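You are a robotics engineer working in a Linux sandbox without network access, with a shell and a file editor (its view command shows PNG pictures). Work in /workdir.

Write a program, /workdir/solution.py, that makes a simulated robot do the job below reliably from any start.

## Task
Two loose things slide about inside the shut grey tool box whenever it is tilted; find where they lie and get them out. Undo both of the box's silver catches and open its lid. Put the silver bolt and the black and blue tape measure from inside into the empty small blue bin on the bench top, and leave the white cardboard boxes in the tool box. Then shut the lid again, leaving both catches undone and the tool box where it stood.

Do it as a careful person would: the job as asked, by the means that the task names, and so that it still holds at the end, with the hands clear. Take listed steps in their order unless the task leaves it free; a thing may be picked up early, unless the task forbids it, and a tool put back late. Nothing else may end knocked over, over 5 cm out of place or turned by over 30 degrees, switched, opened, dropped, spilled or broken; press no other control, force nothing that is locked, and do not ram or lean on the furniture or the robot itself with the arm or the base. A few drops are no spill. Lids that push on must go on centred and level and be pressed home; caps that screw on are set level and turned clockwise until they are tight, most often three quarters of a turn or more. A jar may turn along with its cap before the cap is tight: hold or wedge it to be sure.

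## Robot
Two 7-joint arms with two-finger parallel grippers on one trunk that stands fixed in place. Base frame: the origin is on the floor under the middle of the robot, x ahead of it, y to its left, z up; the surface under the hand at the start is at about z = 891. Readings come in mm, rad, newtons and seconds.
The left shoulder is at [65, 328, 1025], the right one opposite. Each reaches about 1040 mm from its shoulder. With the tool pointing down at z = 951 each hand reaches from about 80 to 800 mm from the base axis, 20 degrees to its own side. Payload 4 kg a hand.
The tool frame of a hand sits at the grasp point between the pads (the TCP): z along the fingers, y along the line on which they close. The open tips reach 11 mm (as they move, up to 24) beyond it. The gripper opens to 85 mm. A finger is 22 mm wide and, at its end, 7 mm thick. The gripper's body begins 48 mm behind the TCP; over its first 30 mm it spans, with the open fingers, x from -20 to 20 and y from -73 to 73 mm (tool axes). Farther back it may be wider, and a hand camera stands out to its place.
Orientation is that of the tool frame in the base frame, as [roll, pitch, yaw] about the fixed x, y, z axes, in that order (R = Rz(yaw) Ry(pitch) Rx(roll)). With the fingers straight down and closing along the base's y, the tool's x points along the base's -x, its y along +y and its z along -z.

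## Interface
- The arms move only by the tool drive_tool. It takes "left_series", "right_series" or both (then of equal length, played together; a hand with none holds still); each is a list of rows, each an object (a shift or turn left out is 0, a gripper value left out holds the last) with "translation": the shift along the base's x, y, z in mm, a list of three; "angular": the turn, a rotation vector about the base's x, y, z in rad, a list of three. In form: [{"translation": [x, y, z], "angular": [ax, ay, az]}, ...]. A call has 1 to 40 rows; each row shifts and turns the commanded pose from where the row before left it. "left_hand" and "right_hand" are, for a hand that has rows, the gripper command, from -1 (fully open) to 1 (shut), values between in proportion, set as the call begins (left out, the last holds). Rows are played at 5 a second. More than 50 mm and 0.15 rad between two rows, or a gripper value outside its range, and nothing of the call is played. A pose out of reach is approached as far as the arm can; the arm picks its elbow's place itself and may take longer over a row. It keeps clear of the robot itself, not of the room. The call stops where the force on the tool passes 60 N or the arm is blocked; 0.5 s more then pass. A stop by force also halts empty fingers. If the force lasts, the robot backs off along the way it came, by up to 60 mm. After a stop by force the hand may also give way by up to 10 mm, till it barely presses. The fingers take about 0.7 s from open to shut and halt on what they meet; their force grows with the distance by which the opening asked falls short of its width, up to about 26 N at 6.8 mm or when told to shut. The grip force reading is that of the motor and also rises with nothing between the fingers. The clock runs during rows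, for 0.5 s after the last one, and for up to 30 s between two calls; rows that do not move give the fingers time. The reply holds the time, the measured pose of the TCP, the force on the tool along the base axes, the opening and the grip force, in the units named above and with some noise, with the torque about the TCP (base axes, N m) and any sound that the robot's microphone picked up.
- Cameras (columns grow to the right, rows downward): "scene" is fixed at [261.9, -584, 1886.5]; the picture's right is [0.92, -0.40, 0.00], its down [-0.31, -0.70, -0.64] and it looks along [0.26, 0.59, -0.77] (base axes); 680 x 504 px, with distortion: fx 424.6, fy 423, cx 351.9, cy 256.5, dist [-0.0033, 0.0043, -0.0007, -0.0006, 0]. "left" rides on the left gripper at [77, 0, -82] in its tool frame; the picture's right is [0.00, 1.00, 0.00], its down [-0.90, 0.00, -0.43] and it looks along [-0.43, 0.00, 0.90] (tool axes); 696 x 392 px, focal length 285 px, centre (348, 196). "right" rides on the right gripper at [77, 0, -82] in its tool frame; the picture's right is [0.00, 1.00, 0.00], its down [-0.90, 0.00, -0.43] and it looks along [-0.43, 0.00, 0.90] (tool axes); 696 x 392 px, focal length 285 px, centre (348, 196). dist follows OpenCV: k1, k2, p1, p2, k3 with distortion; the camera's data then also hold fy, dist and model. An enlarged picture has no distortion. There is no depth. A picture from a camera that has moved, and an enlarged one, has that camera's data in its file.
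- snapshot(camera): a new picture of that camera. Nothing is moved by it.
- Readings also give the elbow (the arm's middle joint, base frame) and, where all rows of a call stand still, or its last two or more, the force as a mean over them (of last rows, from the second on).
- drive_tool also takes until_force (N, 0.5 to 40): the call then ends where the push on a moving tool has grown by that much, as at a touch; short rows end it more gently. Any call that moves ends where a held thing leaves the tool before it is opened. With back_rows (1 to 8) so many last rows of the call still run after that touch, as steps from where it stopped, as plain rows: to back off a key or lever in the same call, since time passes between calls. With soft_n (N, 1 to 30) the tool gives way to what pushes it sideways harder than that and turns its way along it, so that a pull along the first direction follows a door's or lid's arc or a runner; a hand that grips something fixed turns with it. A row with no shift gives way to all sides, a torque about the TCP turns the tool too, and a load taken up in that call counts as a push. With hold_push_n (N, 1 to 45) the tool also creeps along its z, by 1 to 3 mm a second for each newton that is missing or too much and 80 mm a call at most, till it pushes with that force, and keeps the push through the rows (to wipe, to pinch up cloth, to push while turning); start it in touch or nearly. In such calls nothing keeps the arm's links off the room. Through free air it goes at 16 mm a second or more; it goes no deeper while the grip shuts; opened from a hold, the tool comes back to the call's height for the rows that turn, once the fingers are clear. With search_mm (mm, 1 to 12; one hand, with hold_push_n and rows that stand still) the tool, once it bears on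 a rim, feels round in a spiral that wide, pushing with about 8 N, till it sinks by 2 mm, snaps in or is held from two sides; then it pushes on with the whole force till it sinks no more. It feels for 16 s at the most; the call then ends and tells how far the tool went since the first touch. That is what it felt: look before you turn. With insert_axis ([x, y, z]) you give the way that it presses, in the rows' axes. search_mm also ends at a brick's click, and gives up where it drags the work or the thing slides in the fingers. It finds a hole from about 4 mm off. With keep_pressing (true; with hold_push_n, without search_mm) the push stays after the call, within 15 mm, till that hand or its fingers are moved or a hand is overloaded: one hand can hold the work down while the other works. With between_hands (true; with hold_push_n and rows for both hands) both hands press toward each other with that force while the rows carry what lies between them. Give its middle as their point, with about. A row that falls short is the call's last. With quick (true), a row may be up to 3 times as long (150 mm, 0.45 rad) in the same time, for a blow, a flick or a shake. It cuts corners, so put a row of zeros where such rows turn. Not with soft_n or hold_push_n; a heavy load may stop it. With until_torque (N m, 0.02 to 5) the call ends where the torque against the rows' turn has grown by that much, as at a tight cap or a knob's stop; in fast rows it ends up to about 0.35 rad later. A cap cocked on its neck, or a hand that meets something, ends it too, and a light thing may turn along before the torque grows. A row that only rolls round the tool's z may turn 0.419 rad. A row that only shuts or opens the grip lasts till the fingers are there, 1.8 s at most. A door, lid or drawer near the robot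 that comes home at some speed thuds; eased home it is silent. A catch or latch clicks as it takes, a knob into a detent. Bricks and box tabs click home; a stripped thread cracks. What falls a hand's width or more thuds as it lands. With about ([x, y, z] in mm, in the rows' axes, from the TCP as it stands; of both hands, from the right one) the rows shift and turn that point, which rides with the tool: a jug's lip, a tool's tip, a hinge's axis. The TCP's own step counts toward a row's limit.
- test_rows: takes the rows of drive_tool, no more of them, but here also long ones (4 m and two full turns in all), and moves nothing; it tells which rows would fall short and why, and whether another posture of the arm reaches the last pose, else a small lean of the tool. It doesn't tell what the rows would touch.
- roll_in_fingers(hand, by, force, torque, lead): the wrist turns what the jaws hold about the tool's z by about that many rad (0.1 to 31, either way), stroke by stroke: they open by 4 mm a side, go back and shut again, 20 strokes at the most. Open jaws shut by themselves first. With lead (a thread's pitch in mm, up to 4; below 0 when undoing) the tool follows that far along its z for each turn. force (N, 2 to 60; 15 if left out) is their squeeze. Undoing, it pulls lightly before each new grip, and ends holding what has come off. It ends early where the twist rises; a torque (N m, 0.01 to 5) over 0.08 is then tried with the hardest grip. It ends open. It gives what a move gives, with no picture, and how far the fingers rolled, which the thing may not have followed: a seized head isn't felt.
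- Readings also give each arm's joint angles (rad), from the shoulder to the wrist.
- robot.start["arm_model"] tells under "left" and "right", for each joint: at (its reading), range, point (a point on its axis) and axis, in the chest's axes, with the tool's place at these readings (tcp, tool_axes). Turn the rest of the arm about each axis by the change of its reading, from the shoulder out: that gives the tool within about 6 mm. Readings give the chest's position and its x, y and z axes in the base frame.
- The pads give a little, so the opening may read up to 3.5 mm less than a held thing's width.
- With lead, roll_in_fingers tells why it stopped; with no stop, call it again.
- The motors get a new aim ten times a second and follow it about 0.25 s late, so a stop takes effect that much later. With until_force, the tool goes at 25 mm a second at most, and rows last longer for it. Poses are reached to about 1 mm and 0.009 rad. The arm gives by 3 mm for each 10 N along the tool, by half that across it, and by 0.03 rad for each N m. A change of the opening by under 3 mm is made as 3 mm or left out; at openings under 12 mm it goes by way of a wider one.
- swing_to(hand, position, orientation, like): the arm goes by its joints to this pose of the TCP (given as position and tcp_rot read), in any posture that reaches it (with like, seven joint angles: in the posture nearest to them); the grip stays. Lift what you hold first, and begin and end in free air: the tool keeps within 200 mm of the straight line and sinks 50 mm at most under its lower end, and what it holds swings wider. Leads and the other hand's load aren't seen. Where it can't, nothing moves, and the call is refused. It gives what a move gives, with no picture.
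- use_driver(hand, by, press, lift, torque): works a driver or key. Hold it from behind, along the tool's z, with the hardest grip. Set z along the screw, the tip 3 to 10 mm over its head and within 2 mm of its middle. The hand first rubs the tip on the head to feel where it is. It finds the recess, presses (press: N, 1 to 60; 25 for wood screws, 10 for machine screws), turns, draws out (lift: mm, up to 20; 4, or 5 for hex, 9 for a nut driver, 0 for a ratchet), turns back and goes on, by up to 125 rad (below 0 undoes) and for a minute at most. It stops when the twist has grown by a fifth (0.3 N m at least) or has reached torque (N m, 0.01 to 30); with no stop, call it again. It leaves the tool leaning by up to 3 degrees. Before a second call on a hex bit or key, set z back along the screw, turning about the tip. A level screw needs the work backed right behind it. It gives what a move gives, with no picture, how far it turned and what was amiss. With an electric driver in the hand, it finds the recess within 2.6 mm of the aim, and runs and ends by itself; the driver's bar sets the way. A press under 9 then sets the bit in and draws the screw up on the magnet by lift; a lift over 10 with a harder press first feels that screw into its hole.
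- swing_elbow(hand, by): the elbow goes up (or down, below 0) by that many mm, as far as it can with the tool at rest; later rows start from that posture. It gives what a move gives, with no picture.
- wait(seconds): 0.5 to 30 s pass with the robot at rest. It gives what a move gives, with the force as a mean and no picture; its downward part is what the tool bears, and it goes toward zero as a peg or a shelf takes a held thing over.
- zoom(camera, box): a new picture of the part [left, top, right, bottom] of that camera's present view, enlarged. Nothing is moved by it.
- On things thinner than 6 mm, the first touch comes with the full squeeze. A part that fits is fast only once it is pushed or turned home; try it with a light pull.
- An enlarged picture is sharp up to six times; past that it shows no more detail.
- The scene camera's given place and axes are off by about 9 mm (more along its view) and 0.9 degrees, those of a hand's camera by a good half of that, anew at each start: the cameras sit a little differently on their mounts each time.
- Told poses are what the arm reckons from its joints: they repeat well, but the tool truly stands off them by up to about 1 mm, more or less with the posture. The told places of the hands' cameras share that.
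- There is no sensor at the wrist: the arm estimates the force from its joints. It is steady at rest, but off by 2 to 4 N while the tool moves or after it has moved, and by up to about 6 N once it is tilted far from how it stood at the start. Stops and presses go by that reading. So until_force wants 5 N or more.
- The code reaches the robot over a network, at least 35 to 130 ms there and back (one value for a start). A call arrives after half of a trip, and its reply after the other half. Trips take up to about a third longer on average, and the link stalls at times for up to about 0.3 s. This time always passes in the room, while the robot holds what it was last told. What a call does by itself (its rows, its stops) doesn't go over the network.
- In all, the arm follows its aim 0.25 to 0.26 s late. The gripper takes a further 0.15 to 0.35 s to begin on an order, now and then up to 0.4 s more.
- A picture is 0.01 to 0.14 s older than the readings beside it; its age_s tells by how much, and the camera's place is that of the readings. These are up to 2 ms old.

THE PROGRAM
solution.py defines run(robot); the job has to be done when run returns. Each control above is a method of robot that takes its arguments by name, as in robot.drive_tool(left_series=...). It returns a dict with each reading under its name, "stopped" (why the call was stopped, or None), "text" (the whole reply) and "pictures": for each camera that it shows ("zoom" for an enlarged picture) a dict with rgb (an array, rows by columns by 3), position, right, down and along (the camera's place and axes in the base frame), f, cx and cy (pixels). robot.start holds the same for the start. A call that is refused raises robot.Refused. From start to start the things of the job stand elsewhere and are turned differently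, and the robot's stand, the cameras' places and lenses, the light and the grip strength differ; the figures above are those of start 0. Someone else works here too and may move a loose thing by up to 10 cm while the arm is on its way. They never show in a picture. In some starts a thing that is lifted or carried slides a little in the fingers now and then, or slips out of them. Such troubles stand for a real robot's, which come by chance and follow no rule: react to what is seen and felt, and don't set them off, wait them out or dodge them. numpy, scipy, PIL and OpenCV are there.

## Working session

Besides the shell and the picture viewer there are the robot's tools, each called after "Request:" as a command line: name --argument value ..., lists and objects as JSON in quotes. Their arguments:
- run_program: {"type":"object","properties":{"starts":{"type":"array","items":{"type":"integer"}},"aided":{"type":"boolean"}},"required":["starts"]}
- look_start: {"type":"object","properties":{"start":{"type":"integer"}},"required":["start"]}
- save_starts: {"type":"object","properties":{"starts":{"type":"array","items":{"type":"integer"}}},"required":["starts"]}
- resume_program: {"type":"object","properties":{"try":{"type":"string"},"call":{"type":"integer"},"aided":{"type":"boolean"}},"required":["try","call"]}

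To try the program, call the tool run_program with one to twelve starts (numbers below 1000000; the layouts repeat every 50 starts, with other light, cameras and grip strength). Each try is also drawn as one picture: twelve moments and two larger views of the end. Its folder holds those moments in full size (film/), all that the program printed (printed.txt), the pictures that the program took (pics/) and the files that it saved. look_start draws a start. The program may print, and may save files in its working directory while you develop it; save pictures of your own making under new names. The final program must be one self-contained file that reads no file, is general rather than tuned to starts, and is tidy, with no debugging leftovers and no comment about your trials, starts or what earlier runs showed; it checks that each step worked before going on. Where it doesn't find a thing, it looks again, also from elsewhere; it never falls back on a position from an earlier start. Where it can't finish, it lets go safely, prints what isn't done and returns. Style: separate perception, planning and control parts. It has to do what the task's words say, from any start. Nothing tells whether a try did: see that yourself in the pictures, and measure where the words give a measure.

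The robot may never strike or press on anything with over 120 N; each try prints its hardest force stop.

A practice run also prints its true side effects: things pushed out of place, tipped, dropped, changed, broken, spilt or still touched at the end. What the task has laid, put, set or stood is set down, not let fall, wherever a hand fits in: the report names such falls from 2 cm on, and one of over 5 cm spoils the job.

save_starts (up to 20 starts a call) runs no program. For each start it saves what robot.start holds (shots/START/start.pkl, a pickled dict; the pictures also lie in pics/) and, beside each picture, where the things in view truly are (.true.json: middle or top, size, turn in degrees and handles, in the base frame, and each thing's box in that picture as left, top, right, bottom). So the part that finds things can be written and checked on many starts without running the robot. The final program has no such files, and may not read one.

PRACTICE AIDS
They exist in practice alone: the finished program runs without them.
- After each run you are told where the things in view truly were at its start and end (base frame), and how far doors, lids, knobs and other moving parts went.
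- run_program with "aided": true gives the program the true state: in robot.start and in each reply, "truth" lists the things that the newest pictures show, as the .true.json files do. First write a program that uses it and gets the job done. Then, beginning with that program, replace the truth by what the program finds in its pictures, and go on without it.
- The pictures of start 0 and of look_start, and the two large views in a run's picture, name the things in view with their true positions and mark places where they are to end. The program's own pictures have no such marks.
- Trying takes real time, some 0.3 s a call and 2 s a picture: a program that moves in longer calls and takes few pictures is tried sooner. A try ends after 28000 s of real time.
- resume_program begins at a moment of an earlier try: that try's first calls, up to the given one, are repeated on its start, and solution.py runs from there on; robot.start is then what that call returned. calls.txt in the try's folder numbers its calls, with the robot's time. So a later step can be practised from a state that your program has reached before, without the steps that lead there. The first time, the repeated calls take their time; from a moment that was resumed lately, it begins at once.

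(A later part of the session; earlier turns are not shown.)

View /workdir/m.png

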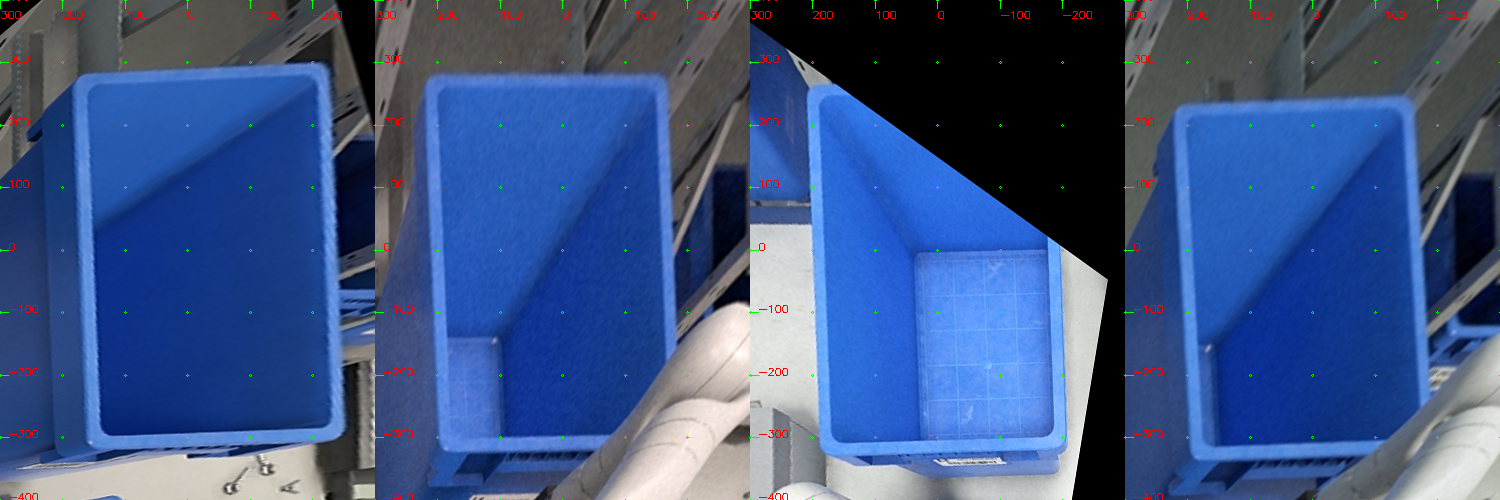

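```bash
cd /workdir && ls -la . src dev runs | head -100 && wc -l src/* dev/*.py solution.py
```

```text
.:
total 8300
drwxr-xr-x  8 agent agent    4096 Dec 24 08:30 .
drwxr-xr-x 22 root  root     4096 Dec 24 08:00 ..
drwxr-xr-x  2 agent agent    4096 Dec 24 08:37 dev
-rw-r--r--  1 agent agent  948466 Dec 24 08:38 m.png
-rw-r--r--  1 agent agent 4402314 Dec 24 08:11 m0.png
-rw-r--r--  1 agent agent 3066110 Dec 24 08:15 m1.png
drwxr-xr-x  2 agent agent    4096 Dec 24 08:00 pics
drwxr-xr-x 14 agent agent    4096 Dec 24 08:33 runs
drwxr-xr-x 58 agent agent    4096 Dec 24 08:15 shots
-rw-r--r--  1 agent agent   37816 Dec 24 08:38 solution.py
drwxr-xr-x  2 agent agent    4096 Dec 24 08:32 src
drwxr-xr-x  3 agent agent    4096 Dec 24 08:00 start0
-rw-r--r--  1 agent agent     795 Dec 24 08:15 summ.py

dev:
total 72
drwxr-xr-x 2 agent agent 4096 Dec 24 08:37 .
drwxr-xr-x 8 agent agent 4096 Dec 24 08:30 ..
-rw-r--r-- 1 agent agent  780 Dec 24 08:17 cam.py
-rw-r--r-- 1 agent agent  807 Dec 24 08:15 e1.py
-rw-r--r-- 1 agent agent 1217 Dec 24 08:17 e2.py
-rw-r--r-- 1 agent agent 1195 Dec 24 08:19 e3.py
-rw-r--r-- 1 agent agent 2610 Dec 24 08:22 e4.py
-rw-r--r-- 1 agent agent 1472 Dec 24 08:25 e5.py
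-rw-r--r-- 1 agent agent 1016 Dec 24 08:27 e6.py
-rw-r--r-- 1 agent agent  759 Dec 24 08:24 kin.py
-rwxr-xr-x 1 agent agent  238 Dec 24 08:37 lg.sh
-rw-r--r-- 1 agent agent 2555 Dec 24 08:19 lib0.py
-rw-r--r-- 1 agent agent  430 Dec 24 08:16 mont.py
-rw-r--r-- 1 agent agent  951 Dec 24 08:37 rec.py
-rw-r--r-- 1 agent agent  789 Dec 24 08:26 rect.py
-rw-r--r-- 1 agent agent 2114 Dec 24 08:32 shim.py
-rw-r--r-- 1 agent agent 1047 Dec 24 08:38 stub.py
-rw-r--r-- 1 agent agent 1675 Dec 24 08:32 tplan.py

runs:
total 56
drwxr-xr-x 14 agent agent 4096 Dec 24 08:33 .
drwxr-xr-x  8 agent agent 4096 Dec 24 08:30 ..
drwxr-xr-x  4 agent agent 4096 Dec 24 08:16 004_start0
drwxr-xr-x  4 agent agent 4096 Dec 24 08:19 005_start0
drwxr-xr-x  4 agent agent 4096 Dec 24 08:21 006_start0
drwxr-xr-x  4 agent agent 4096 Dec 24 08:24 007_start2
drwxr-xr-x  4 agent agent 4096 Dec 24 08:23 007_start20
drwxr-xr-x  4 agent agent 4096 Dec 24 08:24 007_start27
drwxr-xr-x  4 agent agent 4096 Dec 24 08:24 007_start5
drwxr-xr-x  4 agent agent 4096 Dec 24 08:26 008_start1
drwxr-xr-x  4 agent agent 4096 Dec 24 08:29 009_start0
drwxr-xr-x  4 agent agent 4096 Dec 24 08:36 010_start0
drwxr-xr-x  4 agent agent 4096 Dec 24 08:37 010_start20
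drwxr-xr-x  4 agent agent 4096 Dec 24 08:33 010_start27

src:
total 48
drwxr-xr-x 2 agent agent  4096 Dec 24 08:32 .
drwxr-xr-x 8 agent agent  4096 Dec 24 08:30 ..
-rw-r--r-- 1 agent agent 10014 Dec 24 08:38 a_geometry.py
-rw-r--r-- 1 agent agent 14433 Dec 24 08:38 c_planning.py
-rw-r--r-- 1 agent agent 10208 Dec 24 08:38 d_control.py
  273 src/a_geometry.py
  303 src/c_planning.py
  235 src/d_control.py
   16 dev/cam.py
   22 dev/e1.py
   34 dev/e2.py
   33 dev/e3.py
   48 dev/e4.py
   26 dev/e5.py
   19 dev/e6.py
   15 dev/kin.py
   50 dev/lib0.py
   10 dev/mont.py
   17 dev/rec.py
   13 dev/rect.py
   39 dev/shim.py
   20 dev/stub.py
   24 dev/tplan.py
  870 solution.py
 2067 total
```

```bash
cd /workdir && cat src/a_geometry.py
```

```text
"""Empty the bolt and the tape measure from the tool box into the small blue bin.

The file has four parts: geometry (frames and the shapes of the things), perception (pictures
to poses), planning (poses to paths) and control (paths to calls of the robot, and the job).
Lengths are in mm and angles in degrees, unless a name says otherwise. Poses are 4 x 4 matrices.
"""
import itertools
from dataclasses import dataclass, field

import cv2
import numpy as np
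from scipy import ndimage, optimize
from scipy.spatial.transform import Rotation


# ======================================================================================
# Geometry
# ======================================================================================

X, Y, Z = np.eye(3)


def shift(x=0.0, y=0.0, z=0.0):
    pose = np.eye(4)
    pose[:3, 3] = x, y, z
    return pose


def spin(rotation_vector):
    pose = np.eye(4)
    pose[:3, :3] = cv2.Rodrigues(np.asarray(rotation_vector, float))[0]
    return pose


def turn(axis, angle):
    return spin(axis * np.radians(angle))


def planar(x, y, heading, z=0.0):
    return shift(x, y, z) @ turn(Z, heading)


def about(point, rotation):
    """The given rotation, made about a point."""
    return shift(*point) @ rotation @ shift(*-np.asarray(point))


def inverse(pose):
    return np.linalg.inv(pose)


def apply(pose, points):
    return np.asarray(points, float) @ pose[:3, :3].T + pose[:3, 3]


def place_of(pose):
    return pose[:3, 3]


def heading_of(pose):
    return np.degrees(np.arctan2(pose[1, 0], pose[0, 0]))


def unit(vector):
    return vector / np.linalg.norm(vector, axis=-1, keepdims=True)


def step_between(a, b):
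    """The shift and the rotation vector (rad), in base axes, that lead from pose a to pose b."""
    return place_of(b) - place_of(a), Rotation.from_matrix(b[:3, :3] @ a[:3, :3].T).as_rotvec()


def apart(a, b):
    """The distance and the angle between two poses."""
    move, rotation = step_between(a, b)
    return np.linalg.norm(move), np.degrees(np.linalg.norm(rotation))


def subdivide(poses, step, angle):
    """The poses after the first one, with enough poses in between to keep the steps small."""
    path = []
    for a, b in zip(poses, poses[1:]):
        move, rotation = step_between(a, b)
        count = int(np.ceil(max(1.0, *np.divide(apart(a, b), (step, angle))) - 1e-6))
        for part in np.arange(1, count + 1) / count:
            path.append(shift(*move * part) @ about(place_of(a), spin(rotation * part)) @ a)
    return path


@dataclass
class Block:
    """A cuboid: the pose of its middle and its half sizes."""
    pose: np.ndarray
    half: np.ndarray

    @classmethod
    def spanning(cls, frame, xs, ys, zs):
        spans = np.array([xs, ys, zs], float)
        return cls(frame @ shift(*spans.mean(axis=1)), np.ptp(spans, axis=1) / 2)

    def corners(self, margin=0.0):
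        return apply(self.pose, (self.half + margin) * list(itertools.product((-1, 1), repeat=3)))

    def distance(self, points):
        """Signed distance of the points from the surface."""
        excess = np.abs((points - place_of(self.pose)) @ self.pose[:3, :3]) - self.half
        outside = np.linalg.norm(np.maximum(excess, 0), axis=-1)
        return outside + np.minimum(excess.max(axis=-1), 0)

    def hides(self, eye, points):
        """Whether the block lies between the eye and each of the points."""
        start = (eye - place_of(self.pose)) @ self.pose[:3, :3]
        rays = (points - eye) @ self.pose[:3, :3] + 1e-9
        a, b = (-self.half - start) / rays, (self.half - start) / rays
        enters, leaves = np.minimum(a, b).max(axis=-1), np.maximum(a, b).min(axis=-1)
        return (np.maximum(enters, 0) < np.minimum(leaves, 1) - 0.002)


BENCH_TOP = 891.0


@dataclass
class ToolBox:
    """The tool box. Its frame is under its middle, on the bench: x to the hinge, y to the left."""
    frame: np.ndarray
    lid_angle: float = 0.0

    DEPTH, WIDTH = 105.0, 200.0          # half sizes
    FLOOR, RIM, TOP = 4.0, 124.0, 169.0
    WALL = 3.0
    HINGE = (107.0, 0.0, 124.0)
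    HANDLE = ((-9.0, 9.0), (-71.0, 71.0), (194.0, 208.0))
    TAB_WIDTH, TAB_GRIP = 70.0, (-119.0, 0.0, 132.0)
    LID_OPEN = 99.0
    CATCH_SIDES = {"left": 110.0, "right": -110.0}
    CATCH_WIDTH, CATCH_PIVOT, CATCH_GRIP = 36.0, (-106.0, 0.0, 94.0), (-118.5, 0.0, 140.0)
    CATCH_PLATE = ((-120.0, -117.0), (-18.0, 18.0), (89.0, 145.0))
    CATCH_OPEN = 78.0

    def lid_frame(self, angle):
        """The frame of the box, as the lid has carried it along."""
        return self.frame @ about(self.HINGE, turn(Y, angle))

    def catch_frame(self, side, angle):
        swing = about(self.CATCH_PIVOT, turn(Y, -angle))
        return self.frame @ shift(y=self.CATCH_SIDES[side]) @ swing

    def walls(self):
        depth, width, height = self.DEPTH, self.WIDTH, (0, self.RIM)
        return [Block.spanning(self.frame, *spans, height) for s in (-1, 1) for spans in (
            ((s * depth, s * (depth - self.WALL)), (-width, width)),
            ((-depth, depth), (s * width, s * (width - self.WALL))))]

    def lid(self):
        frame = self.lid_frame(self.lid_angle)
        outline = (-self.DEPTH, self.DEPTH), (-self.WIDTH, self.WIDTH)
        return [Block.spanning(frame, *outline, (self.RIM, self.TOP)),
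                Block.spanning(frame, *self.HANDLE)]

    def blocks(self):
        """The room that the box takes, with all the room in which its catches swing."""
        catches = [Block.spanning(self.catch_frame(side, 0), (-160, -105), (-18, 18), (80, 145))
                   for side in self.CATCH_SIDES]
        return self.walls() + self.lid() + catches

    def holds(self, point):
        x, y, _ = np.abs(apply(inverse(self.frame), point))
        return x < self.DEPTH and y < self.WIDTH


@dataclass
class Bin:
    """The small blue bin. Its frame is under its middle, on the bench, with y along it."""
    frame: np.ndarray

    DEPTH, WIDTH = 100.0, 150.0          # half sizes of the rim
    HEIGHT, FLOOR = 150.0, 4.0
    LIP, TAPER = 13.0, 4.8

    def blocks(self):
        walls = []
        for heading in (0, 90, 180, 270):
            out, along = (self.WIDTH, self.DEPTH) if heading % 180 else (self.DEPTH, self.WIDTH)
            frame = self.frame @ turn(Z, heading) @ shift(out, 0, self.HEIGHT) @ turn(Y, self.TAPER)
            walls.append(Block.spanning(frame, (-self.LIP, 0), (-along, along), (-self.HEIGHT, 0)))
        return walls

    def holds(self, point):
        x, y, _ = np.abs(apply(inverse(self.frame), point))
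        return x < self.DEPTH - self.LIP and y < self.WIDTH - self.LIP


@dataclass
class Crate:
    """The large blue bin, which is only in the way. Its frame is like that of the small one."""
    frame: np.ndarray

    DEPTH, WIDTH = 200.0, 300.0
    HEIGHT, LIP = 320.0, 20.0

    def blocks(self):
        return [Block.spanning(self.frame, (-self.DEPTH, self.DEPTH), (-self.WIDTH, self.WIDTH),
                               (0, self.HEIGHT))]


BOLT, TAPE = "bolt", "tape measure"
BOLT_HALF = np.array([29.0, 9.5, 8.5])       # x points to the head
BOLT_SHANK = 10.0
TAPE_UPRIGHT = np.array([36.0, 16.0, 33.5])
TAPE_FLAT = np.array([36.0, 33.5, 16.0])
CARTON_HALF = np.array([36.0, 56.0, 26.0])


@dataclass
class World:
    """What is known of the work place. Loose things are blocks, kept under their names."""
    box: ToolBox = None
    bin: Bin = None
    crate: Crate = None
    cartons: list = field(default_factory=list)
    things: dict = field(default_factory=dict)

    def obstacles(self, but=None):
        blocks = [block for part in (self.box, self.bin, self.crate) if part
                  for block in part.blocks()]
        return blocks + self.cartons + [b for name, b in self.things.items() if name != but]

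    def ground(self, point):
        """The height of the surface under the point."""
        for vessel in (self.box, self.bin):
            if vessel and vessel.holds(point):
                return BENCH_TOP + vessel.FLOOR
        return BENCH_TOP


FULL_GAP = 85.0
PAD_HALF_WIDTH = 11.0
CAMERA_PLACE = np.array([77.0, 0.0, -82.0])


def tip_length(gap):
    """How far the finger tips reach beyond the TCP: they swing forward as they shut."""
    return np.sqrt(57.15 ** 2 - (gap / 2 - 5.5) ** 2) - 32.6


def pointing(heading, pitch, lean=0.0):
    """A tool that points down, its camera toward the heading; pitch lifts the fingers that way."""
    return turn(Z, heading) @ turn(X, lean) @ turn(Y, -pitch) @ turn(X, 180)


def hand_spheres(gap):
    """The hand as spheres in the tool frame: their centres and their radii."""
    g, tip = gap / 2, tip_length(gap)
    knuckle = np.interp(gap, (10, 45, 85), (57, 61, 63)), np.interp(gap, (10, 45, 85), (-66, -73, -88))
    rods = [((0, -22, -70), (0, 22, -70), 20),               # palm
            ((0, 0, -110), (0, 0, -270), 42),                # wrist
            ((0, -15, -310), (0, 15, -310), 50),
            ((80, 0, -98), (72, 0, -104), 21),               # camera
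            ((58, -33, -155), (58, 33, -155), 18),
            ((-45, 0, -100), (-45, 0, -106), 21)]            # plug
    for s, t in itertools.product((-1, 1), repeat=2):
        rods += [((7.5 * t, s * (g + 3.5), tip - 3.5), (7.5 * t, s * (g + 3.5), tip - 38), 3.5),
                 ((2.5 * t, s * (g + 3.5), tip - 3.5), (2.5 * t, s * (g + 3.5), tip - 8), 3.5),
                 ((4 * t, s * (g + 8), tip - 13), (4 * t, s * (g + 8), tip - 40), 6.5),
                 ((10 * t, s * (g + 9), tip - 47), (7 * t, s * (g + 24), tip - 50), 9),
                 ((7 * t, s * (g + 24), tip - 50), (7 * t, s * knuckle[0], knuckle[1]), 8),
                 ((12 * t, s * (g + 8), tip - 47), (12 * t, 13 * s, -78), 8)]
    centres, radii = [], []
    for a, b, radius in rods:
        count = int(np.linalg.norm(np.subtract(a, b)) / (1.4 * radius)) + 2
        centres.append(np.linspace(a, b, count))
        radii += [radius] * count
    return np.concatenate(centres), np.array(radii, float)
```

```bash
cd /workdir && cat src/c_planning.py
```

```text
# ======================================================================================
# Planning
# ======================================================================================

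class Reach:
    """What one arm reaches with its elbow up, and with which joint angles (rad)."""

    STRETCH, FOLD = 0.975, 270.0
    WRIST_BEND = (0.12, 1.96)
    WRIST_ROLL = 2.5

    def __init__(self, start, hand):
        model = start["arm_model"][hand]
        points = np.array(model["point"])
        self.shoulder = np.array([*points[0, :2], points[1, 2]]) + start["chest position"]
        self.upper_arm = np.linalg.norm(points[3] - points[1])
        self.forearm = np.linalg.norm(points[5] - points[3])
        self.tool = np.linalg.norm(model["tcp"] - points[5])
        self.sense = -np.sign(model["axis"][0][2])

    def stretch(self, pose):
        """The distance from the shoulder to the wrist, as a share of the straight arm."""
        wrist = apply(pose, (0, 0, -self.tool))
        return np.linalg.norm(wrist - self.shoulder) / (self.upper_arm + self.forearm)

    def posture(self, pose):
        a, b = self.upper_arm, self.forearm
        wrist = apply(pose, (0, 0, -self.tool)) - self.shoulder
        span = np.clip(np.linalg.norm(wrist), a - b + 1, a + b - 1)
        azimuth = np.arctan2(wrist[1], wrist[0])
        shoulder = np.arccos(unit(wrist)[2]) - np.arccos((a * a + span * span - b * b) / (2 * a * span))
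        elbow = np.arccos((span * span - a * a - b * b) / (2 * a * b))
        rest = (spin(Z * azimuth) @ spin(Y * (shoulder + elbow)))[:3, :3].T @ pose[:3, :3]
        return np.array([-self.sense * azimuth, shoulder, 0.0, elbow,
                         self.sense * np.arctan2(rest[1, 2], rest[0, 2]),
                         np.arccos(np.clip(rest[2, 2], -1, 1)),
                         self.sense * np.arctan2(-rest[2, 1], rest[2, 0])])

    def strained(self, pose):
        return self.stretch(pose) > self.STRETCH or self.posture(pose)[5] > self.WRIST_BEND[1]

    def reaches(self, pose):
        if not self.FOLD / (self.upper_arm + self.forearm) < self.stretch(pose) <= self.STRETCH:
            return False
        joints = self.posture(pose)
        return (self.WRIST_BEND[0] < joints[5] <= self.WRIST_BEND[1]
                and np.abs(joints[[0, 4, 6]]).max() < self.WRIST_ROLL)

    def eased(self, pose, pivot=None):
        """The pose, leant about the pivot toward the shoulder just as far as the arm needs."""
        if not self.strained(pose):
            return pose
        pivot = place_of(pose) if pivot is None else pivot
        outward = unit(pivot - self.shoulder)
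        axis = unit(np.cross(pose[:3, 2], outward))
        low, high = 0.0, np.degrees(np.arccos(pose[:3, 2] @ outward))
        for _ in range(9):
            middle = (low + high) / 2
            if self.strained(about(pivot, turn(axis, middle)) @ pose):
                low = middle
            else:
                high = middle
        return about(pivot, turn(axis, high)) @ pose

    def heading_to(self, point):
        return np.degrees(np.arctan2(*(point - self.shoulder)[1::-1]))

    def perch(self, heading):
        """A pose high above the bench and close to the shoulder, facing the given way."""
        return shift(*self.shoulder) @ turn(Z, heading) @ shift(340, 0, 320) @ pointing(0, 36)

    def parking(self):
        """The perch that leaves most room to the other arm."""
        return self.perch(np.copysign(65, self.shoulder[1]))

    def viewpoint(self, target, distance, heading, pitch):
        """A pose in which the camera sees the target, above the finger tips in its picture."""
        sight = apply(turn(Y, -14), (0, 0, distance))
        pose = shift(*target) @ pointing(heading, pitch) @ shift(*-(CAMERA_PLACE + sight))
        return self.eased(pose, target)


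def clearances(spheres, poses, obstacles):
    """The least distance between each obstacle and the spheres, carried through the poses."""
    centres, radii = spheres
    points = np.stack([apply(pose, centres) for pose in poses])
    return np.array([(block.distance(points) - radii).min() for block in obstacles])


def keeps_clear(spheres, path, obstacles, margin):
    """Whether the path keeps the margin from each obstacle, or as much of it as its ends do."""
    wanted = np.minimum(margin, clearances(spheres, [path[0], path[-1]], obstacles) - 3.0)
    return np.all(clearances(spheres, path, obstacles) > wanted)


def lowest(spheres, pose):
    centres, radii = spheres
    return (apply(pose, centres)[:, 2] - radii).min()


def laden(spheres, load):
    """The spheres of a hand together with the block (in the tool frame) that it carries."""
    grid = np.array(list(itertools.product((-1, -0.5, 0, 0.5, 1), (-1, 0, 1), (-1, 0))))
    centres = apply(load.pose, grid * (load.half - 6))
    return np.concatenate([spheres[0], centres]), np.r_[spheres[1], np.full(len(centres), 6.0)]


def crossing(reach, start, end, bend):
    """The way between two high poses, bent toward the shoulder, on which the camera of the hand
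    passes by the far side, since the wrist cannot turn it through the near side."""
    middle = subdivide([start, end], np.inf, apart(start, end)[1] / 1.9 + 1e-3)[0]
    middle[:3, 3] = (place_of(start) + place_of(end)) / 2
    rolls = [(heading_of(pose) - reach.heading_to(place_of(pose)) + 180) % 360 - 180
             for pose in (start, middle, end)]
    if abs(rolls[1] - (rolls[0] + rolls[2]) / 2) > 90:
        heading = reach.heading_to(place_of(middle)) + (rolls[0] + rolls[2]) / 2
        middle = shift(*place_of(middle)) @ pointing(heading, 15)
    poses = [start] + subdivide([start, middle, end], 30, 6)
    inward = unit((reach.shoulder - place_of(middle)) * (1, 1, 0))
    return [reach.eased(shift(*inward * bend * np.sin(phase)) @ pose)
            for pose, phase in zip(poses, np.linspace(0, np.pi, len(poses)))]


def plan_route(reach, start, goal, spheres, obstacles):
    """A clear path within reach: straight up, across and straight down. Or None."""
    travel = BENCH_TOP + Bin.HEIGHT + 22
    for lift, bend in itertools.product((0, 60, 130, 210), (0, 80, 160, -80)):
        ends = [shift(z=max(0.0, travel + lift - lowest(spheres, pose))) @ pose
                for pose in (start, goal)]
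        up = [reach.eased(pose) for pose in subdivide([start, ends[0]], 30, 6)[:-1]]
        across = crossing(reach, *ends, bend)
        down = [reach.eased(pose) for pose in subdivide([ends[1], goal], 30, 6)[:-1]]
        path = up + across + down + [goal]
        if (all(map(reach.reaches, path[1:])) and keeps_clear(spheres, across, obstacles, 18.0)
                and keeps_clear(spheres, [start] + path, obstacles, 7.0)):
            return path
    return None


def plan_view(reach, target, distance, heading, pitch, obstacles):
    """A free pose within reach that looks at the target much as asked. Or None."""
    spheres = hand_spheres(FULL_GAP)
    roll = (heading - reach.heading_to(target) + 180) % 360 - 180
    for unroll, farther, tilt in itertools.product((0, 0.3, 0.6, 1), (0, 50, 110), (0, -12, 12, -24)):
        pose = reach.viewpoint(target, distance + farther, heading - unroll * roll, pitch + tilt)
        if (reach.reaches(pose) and abs(reach.posture(pose)[6]) < 2.1
                and clearances(spheres, [pose], obstacles).min() > 20):
            return pose
    return None


def pinch_pose(box, point, width, pitch, outward=0.0):
    """The pose in which the ends of the pads hold a part on the front of the box by its sides."""
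    tool = pointing(heading_of(box.frame), pitch)
    return shift(*point) @ tool @ shift(-outward, 0, 6.0 - tip_length(width))


def plan_catch(reach, box, side, start):
    """The arc of a hand that pinches a catch above its keeper and folds it down. Or None."""
    angles = np.linspace(start, box.CATCH_OPEN, 17)
    for pitch in (24, 16, 32, 8):
        arc = [pinch_pose(box, apply(box.catch_frame(side, angle), box.CATCH_GRIP),
                          box.CATCH_WIDTH, pitch + angle / 12, outward=5.0) for angle in angles]
        if reaches_arc(reach, arc):
            return arc
    return None


def plan_lid(reach, box, end):
    """The arc of a hand that pinches the tab of the lid, which turns between the pads. Or None."""
    angles = np.linspace(box.lid_angle, end, int(abs(end - box.lid_angle) / 3) + 2)
    for low, high in itertools.product((38, 30, 46), (38, 46, 54, 62)):
        arc = [pinch_pose(box, apply(box.lid_frame(angle), box.TAB_GRIP), box.TAB_WIDTH,
                          np.interp(angle, (0, box.LID_OPEN), (low, high))) for angle in angles]
        if reaches_arc(reach, arc):
            return arc
    return None


def backed_off(pose):
    return pose @ shift(z=-45)


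def reaches_arc(reach, arc):
    return all(map(reach.reaches, [backed_off(arc[0])] + arc + [backed_off(arc[-1])]))


@dataclass
class Grasp:
    """A way to hold a thing: the pose, the gap to come in with and the width between the pads."""
    pose: np.ndarray
    opening: float
    width: float
    load: Block                              # the thing in the tool frame, once it is held
    cost: float


def holds_for(name, thing):
    """Ways to hold the thing: turn from its axis, offset along it, width, height of the tips,
    and a cost. The bolt is light, and turns into line when the pads shut on it askew."""
    length, width, height = 2 * thing.half
    if name == BOLT:
        across = [(askew, offset, BOLT_SHANK, 1.5, abs(askew) / 2 + abs(offset - 3) / 2)
                  for askew in (0, -20, 20, -40, 40) for offset in (3, -9)]
        return across + [(90, 0, length, 1.5, 35)]
    tips = max(3.0, height / 2 - 16)
    return [(0, 0, width, tips, 0), (90, 0, length, tips, 25)]


def plan_grasps(reach, name, thing, obstacles):
    """Grasps of the thing that the arm reaches and that leave room for the hand, best first."""
    grasps = []
    ground = place_of(thing.pose)[2] - thing.half[2]
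    for askew, offset, width, tips, cost in holds_for(name, thing):
        spot = shift(*apply(thing.pose, (offset, 0, 0))[:2], ground + tips + 5)
        lined_up = about(place_of(spot), turn(Z, askew if askew < 90 else 0)) @ thing.pose
        shut = hand_spheres(width)
        for spare, flip in itertools.product((32, 16), (0, 180)):
            opening = min(FULL_GAP, width + spare + (0.6 * abs(askew) if askew < 90 else 0))
            wide = hand_spheres(opening)
            for pitch, lean in itertools.product((0, 10, 20, 30, -10, -20), (0, -10, 10, -20, 20)):
                tool = pointing(heading_of(thing.pose) + askew + flip, pitch, lean)
                pose = spot @ tool @ shift(z=-tip_length(width))
                sink = min(lowest(shut, pose), lowest(wide, pose)) - ground - tips
                pose = pose @ shift(z=sink / -pose[2, 2])
                if not reach.reaches(pose):
                    continue
                room = clearances(wide, [pose], obstacles).min()
                if room > 2:
                    total = (cost + abs(pitch) / 5 + abs(lean) + (32 - spare) / 2
                             + 2 * max(0, 10 - room) + 2 * abs(reach.posture(pose)[6]))
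                    load = Block(inverse(pose) @ lined_up, thing.half)
                    grasps.append(Grasp(pose, opening, width, load, total))
        if len(grasps) >= 8:
            break
    return sorted(grasps, key=lambda grasp: grasp.cost)


def release_gap(grasp):
    return min(FULL_GAP, grasp.width + 16)


def plan_set_down(reach, grasp, spots, obstacles):
    """The best pose in which to set the held thing down on one of the spots, or None."""
    spheres = laden(hand_spheres(release_gap(grasp)), grasp.load)
    best, best_cost = None, np.inf
    for tip, (spot, spot_cost) in itertools.product((0, -8, 8), spots):
        rest = spot @ inverse(grasp.load.pose)
        pose = about(place_of(spot), turn(rest[:3, 1], tip)) @ rest
        pose = shift(z=place_of(spot)[2] - lowest(spheres, pose)) @ pose
        cost = spot_cost + abs(tip) + 100 * max(0, reach.stretch(pose) - 0.92)
        if cost >= best_cost or not reach.reaches(pose):
            continue
        room = clearances(spheres, [pose], obstacles).min()
        cost += 2 * max(0, 16 - room) + 2 * reach.posture(pose)[6] ** 2
        if room > 7 and cost < best_cost:
            way_in = [reach.eased(shift(z=lift) @ pose) for lift in range(30, 181, 30)]
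            if clearances(spheres, way_in, obstacles).min() > 7:
                best, best_cost = pose, cost
    return best


def spots_in(small_bin):
    """Places on the floor of the bin, with costs that keep the middle free for as long as possible."""
    return [(small_bin.frame @ planar(0, y, heading + askew, small_bin.FLOOR),
             abs(abs(y) - 45) / 10 + abs(askew) / 10)
            for y in (-45, 45, -60, 60, -30, 30, -15, 15, 0, -75, 75)
            for heading in (90, -90) for askew in (0, -20, 20, 90)]


def spots_before(box):
    """Places on the bench in front of the tool box, where a thing can change hands."""
    return [(box.frame @ planar(-215, y, heading), abs(y + 170) / 20)
            for y in (-170, -130, -210, -50, 0) for heading in (90, -90, 0, 180)]


@dataclass
class Transfer:
    hand: str
    grasp: Grasp
    to_bin: bool


def plan_transfer(reaches, world, name, hands):
    """Which of the hands takes the thing, and how: straight to the bin if one of them reaches
    both places, else to the bench, from where the other one takes it on. Or None."""
    obstacles = world.obstacles(but=name)
    grasps = {hand: plan_grasps(reaches[hand], name, world.things[name], obstacles)[:8]
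              for hand in hands}
    options = sorted(((grasp, hand) for hand in hands for grasp in grasps[hand]),
                     key=lambda option: option[0].cost + 6 * hands.index(option[1]))
    easiest = options[0][0].cost if options else 0
    for to_bin, spots in ((True, spots_in(world.bin)), (False, spots_before(world.box))):
        for grasp, hand in options:
            if to_bin and grasp.cost > easiest + 12:
                continue
            goal = plan_set_down(reaches[hand], grasp, spots, obstacles)
            spheres = laden(hand_spheres(grasp.width), grasp.load)
            if goal is not None and plan_route(reaches[hand], grasp.pose, goal, spheres, obstacles):
                return Transfer(hand, grasp, to_bin)
    return None
```

```bash
cd /workdir && cat src/d_control.py dev/stub.py dev/shim.py dev/rec.py dev/lg.sh dev/cam.py dev/rect.py
```

```text
# ======================================================================================
# Control
# ======================================================================================

class Trouble(Exception):
    """A step did not work."""


class Arm:
    """One arm with its gripper. It keeps the commanded pose, from which the rows count."""

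    def __init__(self, robot, hand):
        self.robot, self.hand = robot, hand
        self.reach = Reach(robot.start, hand)
        self._read(robot.start)
        self.aim = self.pose

    def _read(self, reply):
        self.pose = shift(*reply[f"{self.hand}_position"])
        self.pose[:3, :3] = Rotation.from_euler("xyz", reply[f"{self.hand}_tcp_rot"]).as_matrix()
        self.gap = reply[f"{self.hand}_finger_gap"]
        self.joints = np.array(reply[f"{self.hand}_joint angles"])
        return reply

    def _rows(self, path):
        steps = map(step_between, [self.aim] + path, path)
        return [{"translation": move.tolist(), "angular": rotation.tolist()}
                for move, rotation in steps]

    def _drive(self, rows, **options):
        return self._read(self.robot.drive_tool(**{f"{self.hand}_series": rows}, **options))

    def follow(self, path, step=32.0, **options):
        """Moves through the poses; tells whether the tool got to the last one."""
        path = subdivide([self.aim] + path, step, 7.0)
        for first in range(0, len(path), 39):
            part = path[first:first + 39]
            reply = self._drive(self._rows(part) + [{}], **options)
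            distance, angle = apart(self.pose, part[-1])
            if reply["stopped"] or distance > 7 or angle > 3:
                self.aim = self.pose
                return False
            self.aim = part[-1]
        return True

    def settle(self, pose):
        """Takes out what is left between the measured and the wanted pose, in free air."""
        if apart(self.pose, pose)[0] > 1.2:
            self._drive([{}, {}])
            self.aim = self.pose
            self.follow([pose])

    def can_follow(self, path):
        rows = self._rows(path[::-(len(path) // 40 + 1)][::-1])
        reply = self.robot.test_rows(**{f"{self.hand}_series": rows})
        return f"{self.hand} hand would fall short" not in reply

    def swing(self, pose):
        """Goes to the pose by the joints, into the posture with the elbow up; tells if it could."""
        angles = Rotation.from_matrix(pose[:3, :3]).as_euler("xyz")
        try:
            self._read(self.robot.swing_to(hand=self.hand, position=place_of(pose).tolist(),
                                           orientation=angles.tolist(),
                                           like=self.reach.posture(pose).tolist()))
        except self.robot.Refused:
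            return False
        self.aim = self.pose
        return apart(self.pose, pose)[0] < 10

    def set_gap(self, gap):
        self._drive([{}], **{f"{self.hand}_hand": float(np.clip(1 - 2 * gap / FULL_GAP, -1, 1))})


class Job:
    """The steps of the job. Each one looks before it acts and checks what it has done."""

    TRIES = 4

    def __init__(self, robot):
        self.robot = robot
        self.arms = {hand: Arm(robot, hand) for hand in ("left", "right")}
        self.mounts = {camera: Mount() for camera in ("scene", "left", "right")}
        self.world = World()
        self.main = self.arms["left"]

    def steps(self):
        return [("find the tool box and the bin", self.survey),
                ("undo the left catch", lambda: self.undo_catch("left")),
                ("undo the right catch", lambda: self.undo_catch("right")),
                ("open the lid", lambda: self.swing_lid(ToolBox.LID_OPEN)),
                ("put the bolt into the bin", lambda: self.bring(BOLT)),
                ("put the tape measure into the bin", lambda: self.bring(TAPE)),
                ("shut the lid", lambda: self.swing_lid(0.0))]

    def look(self, camera):
        reply = self.robot.snapshot(camera=camera)
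        arm = self.arms.get(camera)
        view = View(reply["pictures"][camera], self.mounts[camera], arm and arm.pose, arm and arm.gap)
        stub_update(self.world, reply)
        return view

    def route(self, arm, goal, spheres=None, but=None):
        path = plan_route(arm.reach, arm.aim, goal, spheres or hand_spheres(arm.gap),
                          self.world.obstacles(but))
        if path is None:
            raise Trouble(f"there is no clear way for the {arm.hand} hand")
        return path

    def travel(self, arm, goal, then=()):
        """Takes the empty hand to the goal, in a posture from which it can go on as given."""
        path = self.route(arm, goal)
        if not arm.can_follow(path + list(then)):
            top = int(np.argmax([round(pose[2, 3] / 20) for pose in path]))
            if arm.follow(path[:top + 1]):
                path = path[top:]
            arm.swing(arm.aim)
        if not arm.follow(path):
            raise Trouble(f"the {arm.hand} hand did not get to where it was sent")

    def look_at(self, arm, target, distance, heading=None, pitch=14.0):
        heading = arm.reach.heading_to(target) if heading is None else heading
        self.travel(arm, plan_view(arm.reach, target, distance, heading, pitch, self.world.obstacles()))
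        return self.look(arm.hand)

    def make_room_for(self, arm):
        for other in self.arms.values():
            if other is not arm and apart(other.pose, other.reach.parking())[0] > 20:
                self.travel(other, other.reach.parking())

    def survey(self):
        for arm in self.arms.values():
            arm.follow([shift(z=110) @ arm.aim])
            if not arm.swing(arm.reach.perch(0)):
                raise Trouble("swing")
        for camera in self.mounts:
            self.look(camera)
        box = self.world.box
        middle = apply(box.frame, (-20, 0, box.TOP))
        self.look_at(self.arms["right"], apply(self.world.bin.frame, (0, 0, 150)), 330, pitch=20)
        self.look_at(self.arms["right"], apply(self.world.bin.frame, (0, 0, 150)), 280, heading_of(box.frame) + 70)
        self.make_room_for(self.main)
        h = heading_of(box.frame)
        self.look_at(self.main, middle, 300, h - 75, 14)
        self.look_at(self.main, middle, 320, h, 40)

    def undo_catch(self, side):
        arm, box = self.main, self.world.box
        arc = plan_catch(arm.reach, box, side, 0)
        self.travel(arm, backed_off(arc[0]), arc)
        self.look(arm.hand)
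        arm.set_gap(58)
        arc = plan_catch(arm.reach, box, side, 0)
        arm.follow([backed_off(arc[0]), arc[0]], until_force=10)
        arm.set_gap(box.CATCH_WIDTH - 4.5)
        arm.follow(arc[1:])
        arm.set_gap(58)
        arm.follow([backed_off(arc[-1])])
        self.look(arm.hand)

    def swing_lid(self, end):
        arm, box = self.main, self.world.box
        self.make_room_for(arm)
        arm.set_gap(FULL_GAP)
        self.look_at(arm, apply(box.frame, (-60 if end else 30, 0, 130)), 270, heading_of(box.frame), 36)
        arc = plan_lid(arm.reach, box, end)
        self.travel(arm, backed_off(arc[0]), arc)
        self.look(arm.hand)
        arc = plan_lid(arm.reach, box, end)
        arm.follow([backed_off(arc[0]), arc[0]], until_force=10)
        arm.set_gap(box.TAB_WIDTH - 4.5)
        arm.follow(arc[1:])
        arm.set_gap(FULL_GAP)
        arm.follow([backed_off(arc[-1])])
        self.look(arm.hand)
        self.look_at(arm, apply(box.frame, (30 if end else -60, 0, 130)), 270, heading_of(box.frame), 36)
        self.look("scene")

    def bring(self, name):
        world = self.world
        self.make_room_for(self.main)
        self.look_at(self.main, apply(world.box.frame, (0, 0, 0)), 290, heading_of(world.box.frame))
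        arm = self.main
        for _ in range(5):
            if world.bin.holds(place_of(world.things[name].pose)):
                return
            hands = sorted(self.arms, key=lambda hand: self.arms[hand] is not self.main)
            transfer = plan_transfer({h: a.reach for h, a in self.arms.items()}, world, name, hands)
            if transfer is None:
                raise Trouble(f"no hand can get at the {name}")
            arm, grasp = self.arms[transfer.hand], transfer.grasp
            self.make_room_for(arm)
            before = world.things[name].pose
            arm.set_gap(FULL_GAP)
            self.look_at(arm, place_of(before), 270, heading_of(grasp.pose))
            if apart(before, world.things[name].pose)[0] > 4:
                continue
            arm.set_gap(grasp.opening)
            self.travel(arm, arm.reach.eased(shift(z=75) @ grasp.pose), [grasp.pose])
            self.look(arm.hand)
            if apart(before, world.things[name].pose)[0] > 4:
                continue
            arm.follow([grasp.pose], until_force=8)
            self.look(arm.hand)
            arm.set_gap(0)
            if arm.gap < 5:
                arm.set_gap(grasp.opening)
                arm.follow([arm.reach.eased(shift(z=120) @ grasp.pose)])
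                self.look(arm.hand)
                continue
            spheres = laden(hand_spheres(grasp.width), grasp.load)
            for _ in range(3):
                spots = spots_in(world.bin) if transfer.to_bin else spots_before(world.box)
                goal = plan_set_down(arm.reach, grasp, spots, world.obstacles(name))
                above = arm.reach.eased(shift(z=165) @ goal)
                before = world.bin.frame
                ok = arm.follow(self.route(arm, above, spheres, name))
                self.look(arm.hand)
                self.look("scene")
                if not ok or apart(before, world.bin.frame)[0] < 5:
                    break
            if ok:
                arm.follow([arm.reach.eased(shift(z=z) @ goal) for z in (135, 105, 75, 45, 15, -2)], until_force=8)
                self.look(arm.hand)
            arm.set_gap(release_gap(grasp))
            self.look_at(arm, place_of(world.things[name].pose), 290, heading_of(goal))


def run(robot):
    job = Job(robot)
    for name, step in job.steps():
        note(name)
        try: step()
        except Trouble as e: print(name, e); return

class Mount: pass
class View:
    def __init__(s,*a): pass
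def stub_update(w,rep):
    T={t['name']:t for t in rep['truth']}
    if 'tool box lid' in T:
        l=T['tool box lid']; h=np.degrees(np.arctan2(-l['axis'][0],l['axis'][1]))
        f=planar(*l['pivot'][:2],h,891)@shift(-107)
        if w.box is None: w.box=ToolBox(f)
        w.box.frame=f; w.box.lid_angle=l['now']
    if 'small storage bin' in T:
        n=T['small storage bin']; w.bin=Bin(planar(*n['centre'][:2],n['yaw'],891))
    c=[Block(planar(*t['centre'][:2],t['yaw']+90,t['centre'][2]),CARTON_HALF) for k,t in T.items() if k.startswith('box of')]
    if len(c)==2: w.cartons=c
    if BOLT in T: t=T[BOLT]; w.things[BOLT]=Block(planar(*t['centre'][:2],t['yaw']+180,w.ground(t['centre'])+8.5),BOLT_HALF)
    if TAPE in T:
        t=T[TAPE]; hf=TAPE_UPRIGHT if np.ptp(t['foot_top_z'])>50 else TAPE_FLAT
        w.things[TAPE]=Block(planar(*t['centre'][:2],t['yaw']+180,t['foot_top_z'][0]+hf[2]),hf)
    if w.box and not w.crate: w.crate=Crate(w.box.frame@planar(290,-560,90))


# ---------------- development shim: logs calls and keeps pictures ----------------
import pickle as _pk, sys as _sys, time as _time
_LOG = [None]
def note(*a):
    if _LOG[0] is None: _LOG[0] = open('log.txt', 'w')
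    print(*a, file=_LOG[0], flush=True)
class _Spy:
    def __init__(s, r):
        s.r = r; s.start = r.start; s.Refused = r.Refused; s.last = dict(r.start); s.n = 0; s.rec = []
        s.rec.append(('start', {}, r.start, ''))
    def __getattr__(s, name):
        def call(**k):
            f = _sys._getframe(1); st = []
            while f and f.f_code.co_name != 'run':
                if not f.f_code.co_name.startswith(('_', '<')): st.append(f.f_code.co_name)
                f = f.f_back
            where = '/'.join(st[::-1]); s.n += 1
            try: rep = getattr(s.r, name)(**k)
            except s.r.Refused as e:
                note(s.n, where, name, 'REFUSED', e); raise
            s.last.update({a: b for a, b in rep.items() if a not in ('pictures', 'truth')})
            h = k.get('hand') or ('left' if 'left_series' in k else 'right' if 'right_series' in k else None)
            if name in ('snapshot', 'zoom'):
                s.rec.append((name, k, {**s.last, **rep, 'n': s.n}, where))
                note(s.n, where, k, [(t['name'][:9], t['centre'], t.get('yaw'), t.get('tilt')) for t in rep.get('truth', []) if t['name'] in ('bolt', 'tape measure', 'small storage bin')] or '')
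            elif name == 'test_rows':
                if 'every row' not in rep['text']: note(s.n, where, rep['text'][:250])
            elif h:
                extra = [l for l in rep['text'].split('\n') if not l.startswith(('left_', 'right_', 'chest', 'clock')) and 'joints allow' not in l]
                note(s.n, where, h[0], 't', rep['clock'], rep[h + '_position'], 'F', rep[h + '_ft_force'], 'gap', rep[h + '_finger_gap'], rep[h + '_finger_force'], 'q', [round(q, 1) for q in rep[h + '_joint angles']], extra or '')
            return rep
        return call
_run = run
def run(robot):
    spy = _Spy(robot)
    try: _run(spy)
    finally: _pk.dump(spy.rec, open('rec.pkl', 'wb'))
import pickle,sys,numpy as np,cv2
def recs(run): return pickle.load(open(run+'/rec.pkl','rb'))
def sheet(ims,nc,out='m.png',scale=1):
    h=max(i.shape[0] for i in ims); w=max(i.shape[1] for i in ims)
    S=np.zeros((h*((len(ims)+nc-1)//nc),w*nc,3),np.uint8)
    for k,i in enumerate(ims):
        if i.ndim==2: i=np.dstack([i]*3)
        S[h*(k//nc):h*(k//nc)+i.shape[0],w*(k%nc):w*(k%nc)+i.shape[1]]=i
    if scale!=1: S=cv2.resize(S,None,fx=scale,fy=scale,interpolation=cv2.INTER_AREA)
    cv2.imwrite(out,S[:,:,::-1])
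def label(im,t):
    im=np.ascontiguousarray(im).copy(); cv2.putText(im,str(t),(3,16),0,.6,(255,0,0),2); return im
if __name__=='__main__':
    ns=list(map(int,sys.argv[4:])); ims=[]
    for name,k,r,where in recs(sys.argv[1])[1:]:
        if (not ns and k['camera']!='scene') or r['n'] in ns: ims.append(label(list(r['pictures'].values())[0]['rgb'],f"{r['n']} {where}"))
    sheet(ims,int(sys.argv[2]),scale=float(sys.argv[3]))
#!/bin/bash
# lg.sh run from to
awk -v a=$2 -v b=$3 '$1+0>=a && $1+0<=b' $1/log.txt | grep -v "settle" | sed "s/\([0-9]\)\.[0-9]\([],]\)/\1\2/g; s/ q \[[^]]*\]//; s/{'camera': //; s/; the commanded pose.*//; s/[']//g" | cut -c1-${4:-200}
import json,numpy as np,cv2
def load(f):
    c=json.load(open(f.replace('.png','.json')))
    for k in('position','right','down','along'): c[k]=np.array(c[k])
    c['rgb']=cv2.imread(f)[:,:,::-1].copy(); return c
def ray(c,u,v): return c['along']+c['right']*(u-c['cx'])/c['f']+c['down']*(v-c['cy'])/c.get('fy',c['f'])
def hit(c,u,v,ax,val):
    r=ray(c,u,v); return c['position']+r*(val-c['position'][ax])/r[ax]
def proj(c,P):
    d=np.asarray(P,float)-c['position']; z=d@c['along']
    return np.stack([c['cx']+c['f']*(d@c['right'])/z,c['cy']+c.get('fy',c['f'])*(d@c['down'])/z],-1)
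def tri(obs):
    A=np.zeros((3,3));b=np.zeros(3)
    for c,u,v in obs:
        r=ray(c,u,v);r/=np.linalg.norm(r);M=np.eye(3)-np.outer(r,r);A+=M;b+=M@c['position']
    return np.linalg.solve(A,b)
import sys; sys.path.insert(0,'dev')
from cam import *
def rect(c,o,yaw,z,hx,hy,res=1.0,grid=50):
    a=np.radians(yaw); X=np.array([np.cos(a),np.sin(a),0]);Y=np.array([-np.sin(a),np.cos(a),0])
    v,u=np.meshgrid(np.arange(hy,-hy,-res),np.arange(hx,-hx,-res))
    P=np.array([o[0],o[1],z])+u[...,None]*X+v[...,None]*Y
    uv=proj(c,P).astype(np.float32); im=cv2.remap(c['rgb'][:,:,::-1].copy(),uv[...,0],uv[...,1],2)
    if grid:
      for k in range(-1000,1000,grid):
        i=int((hy-k)/res); cv2.line(im,(i,0),(i,8),(0,255,0)); cv2.putText(im,str(k),(i,18),0,.35,(0,0,255))
        j=int((hx-k)/res); cv2.line(im,(0,j),(8,j),(0,255,0)); cv2.putText(im,str(k),(8,j),0,.35,(0,0,255))
        for m in range(-1000,1000,grid): cv2.circle(im,(i,int((hx-m)/res)),1,(0,255,0))
    return im
```

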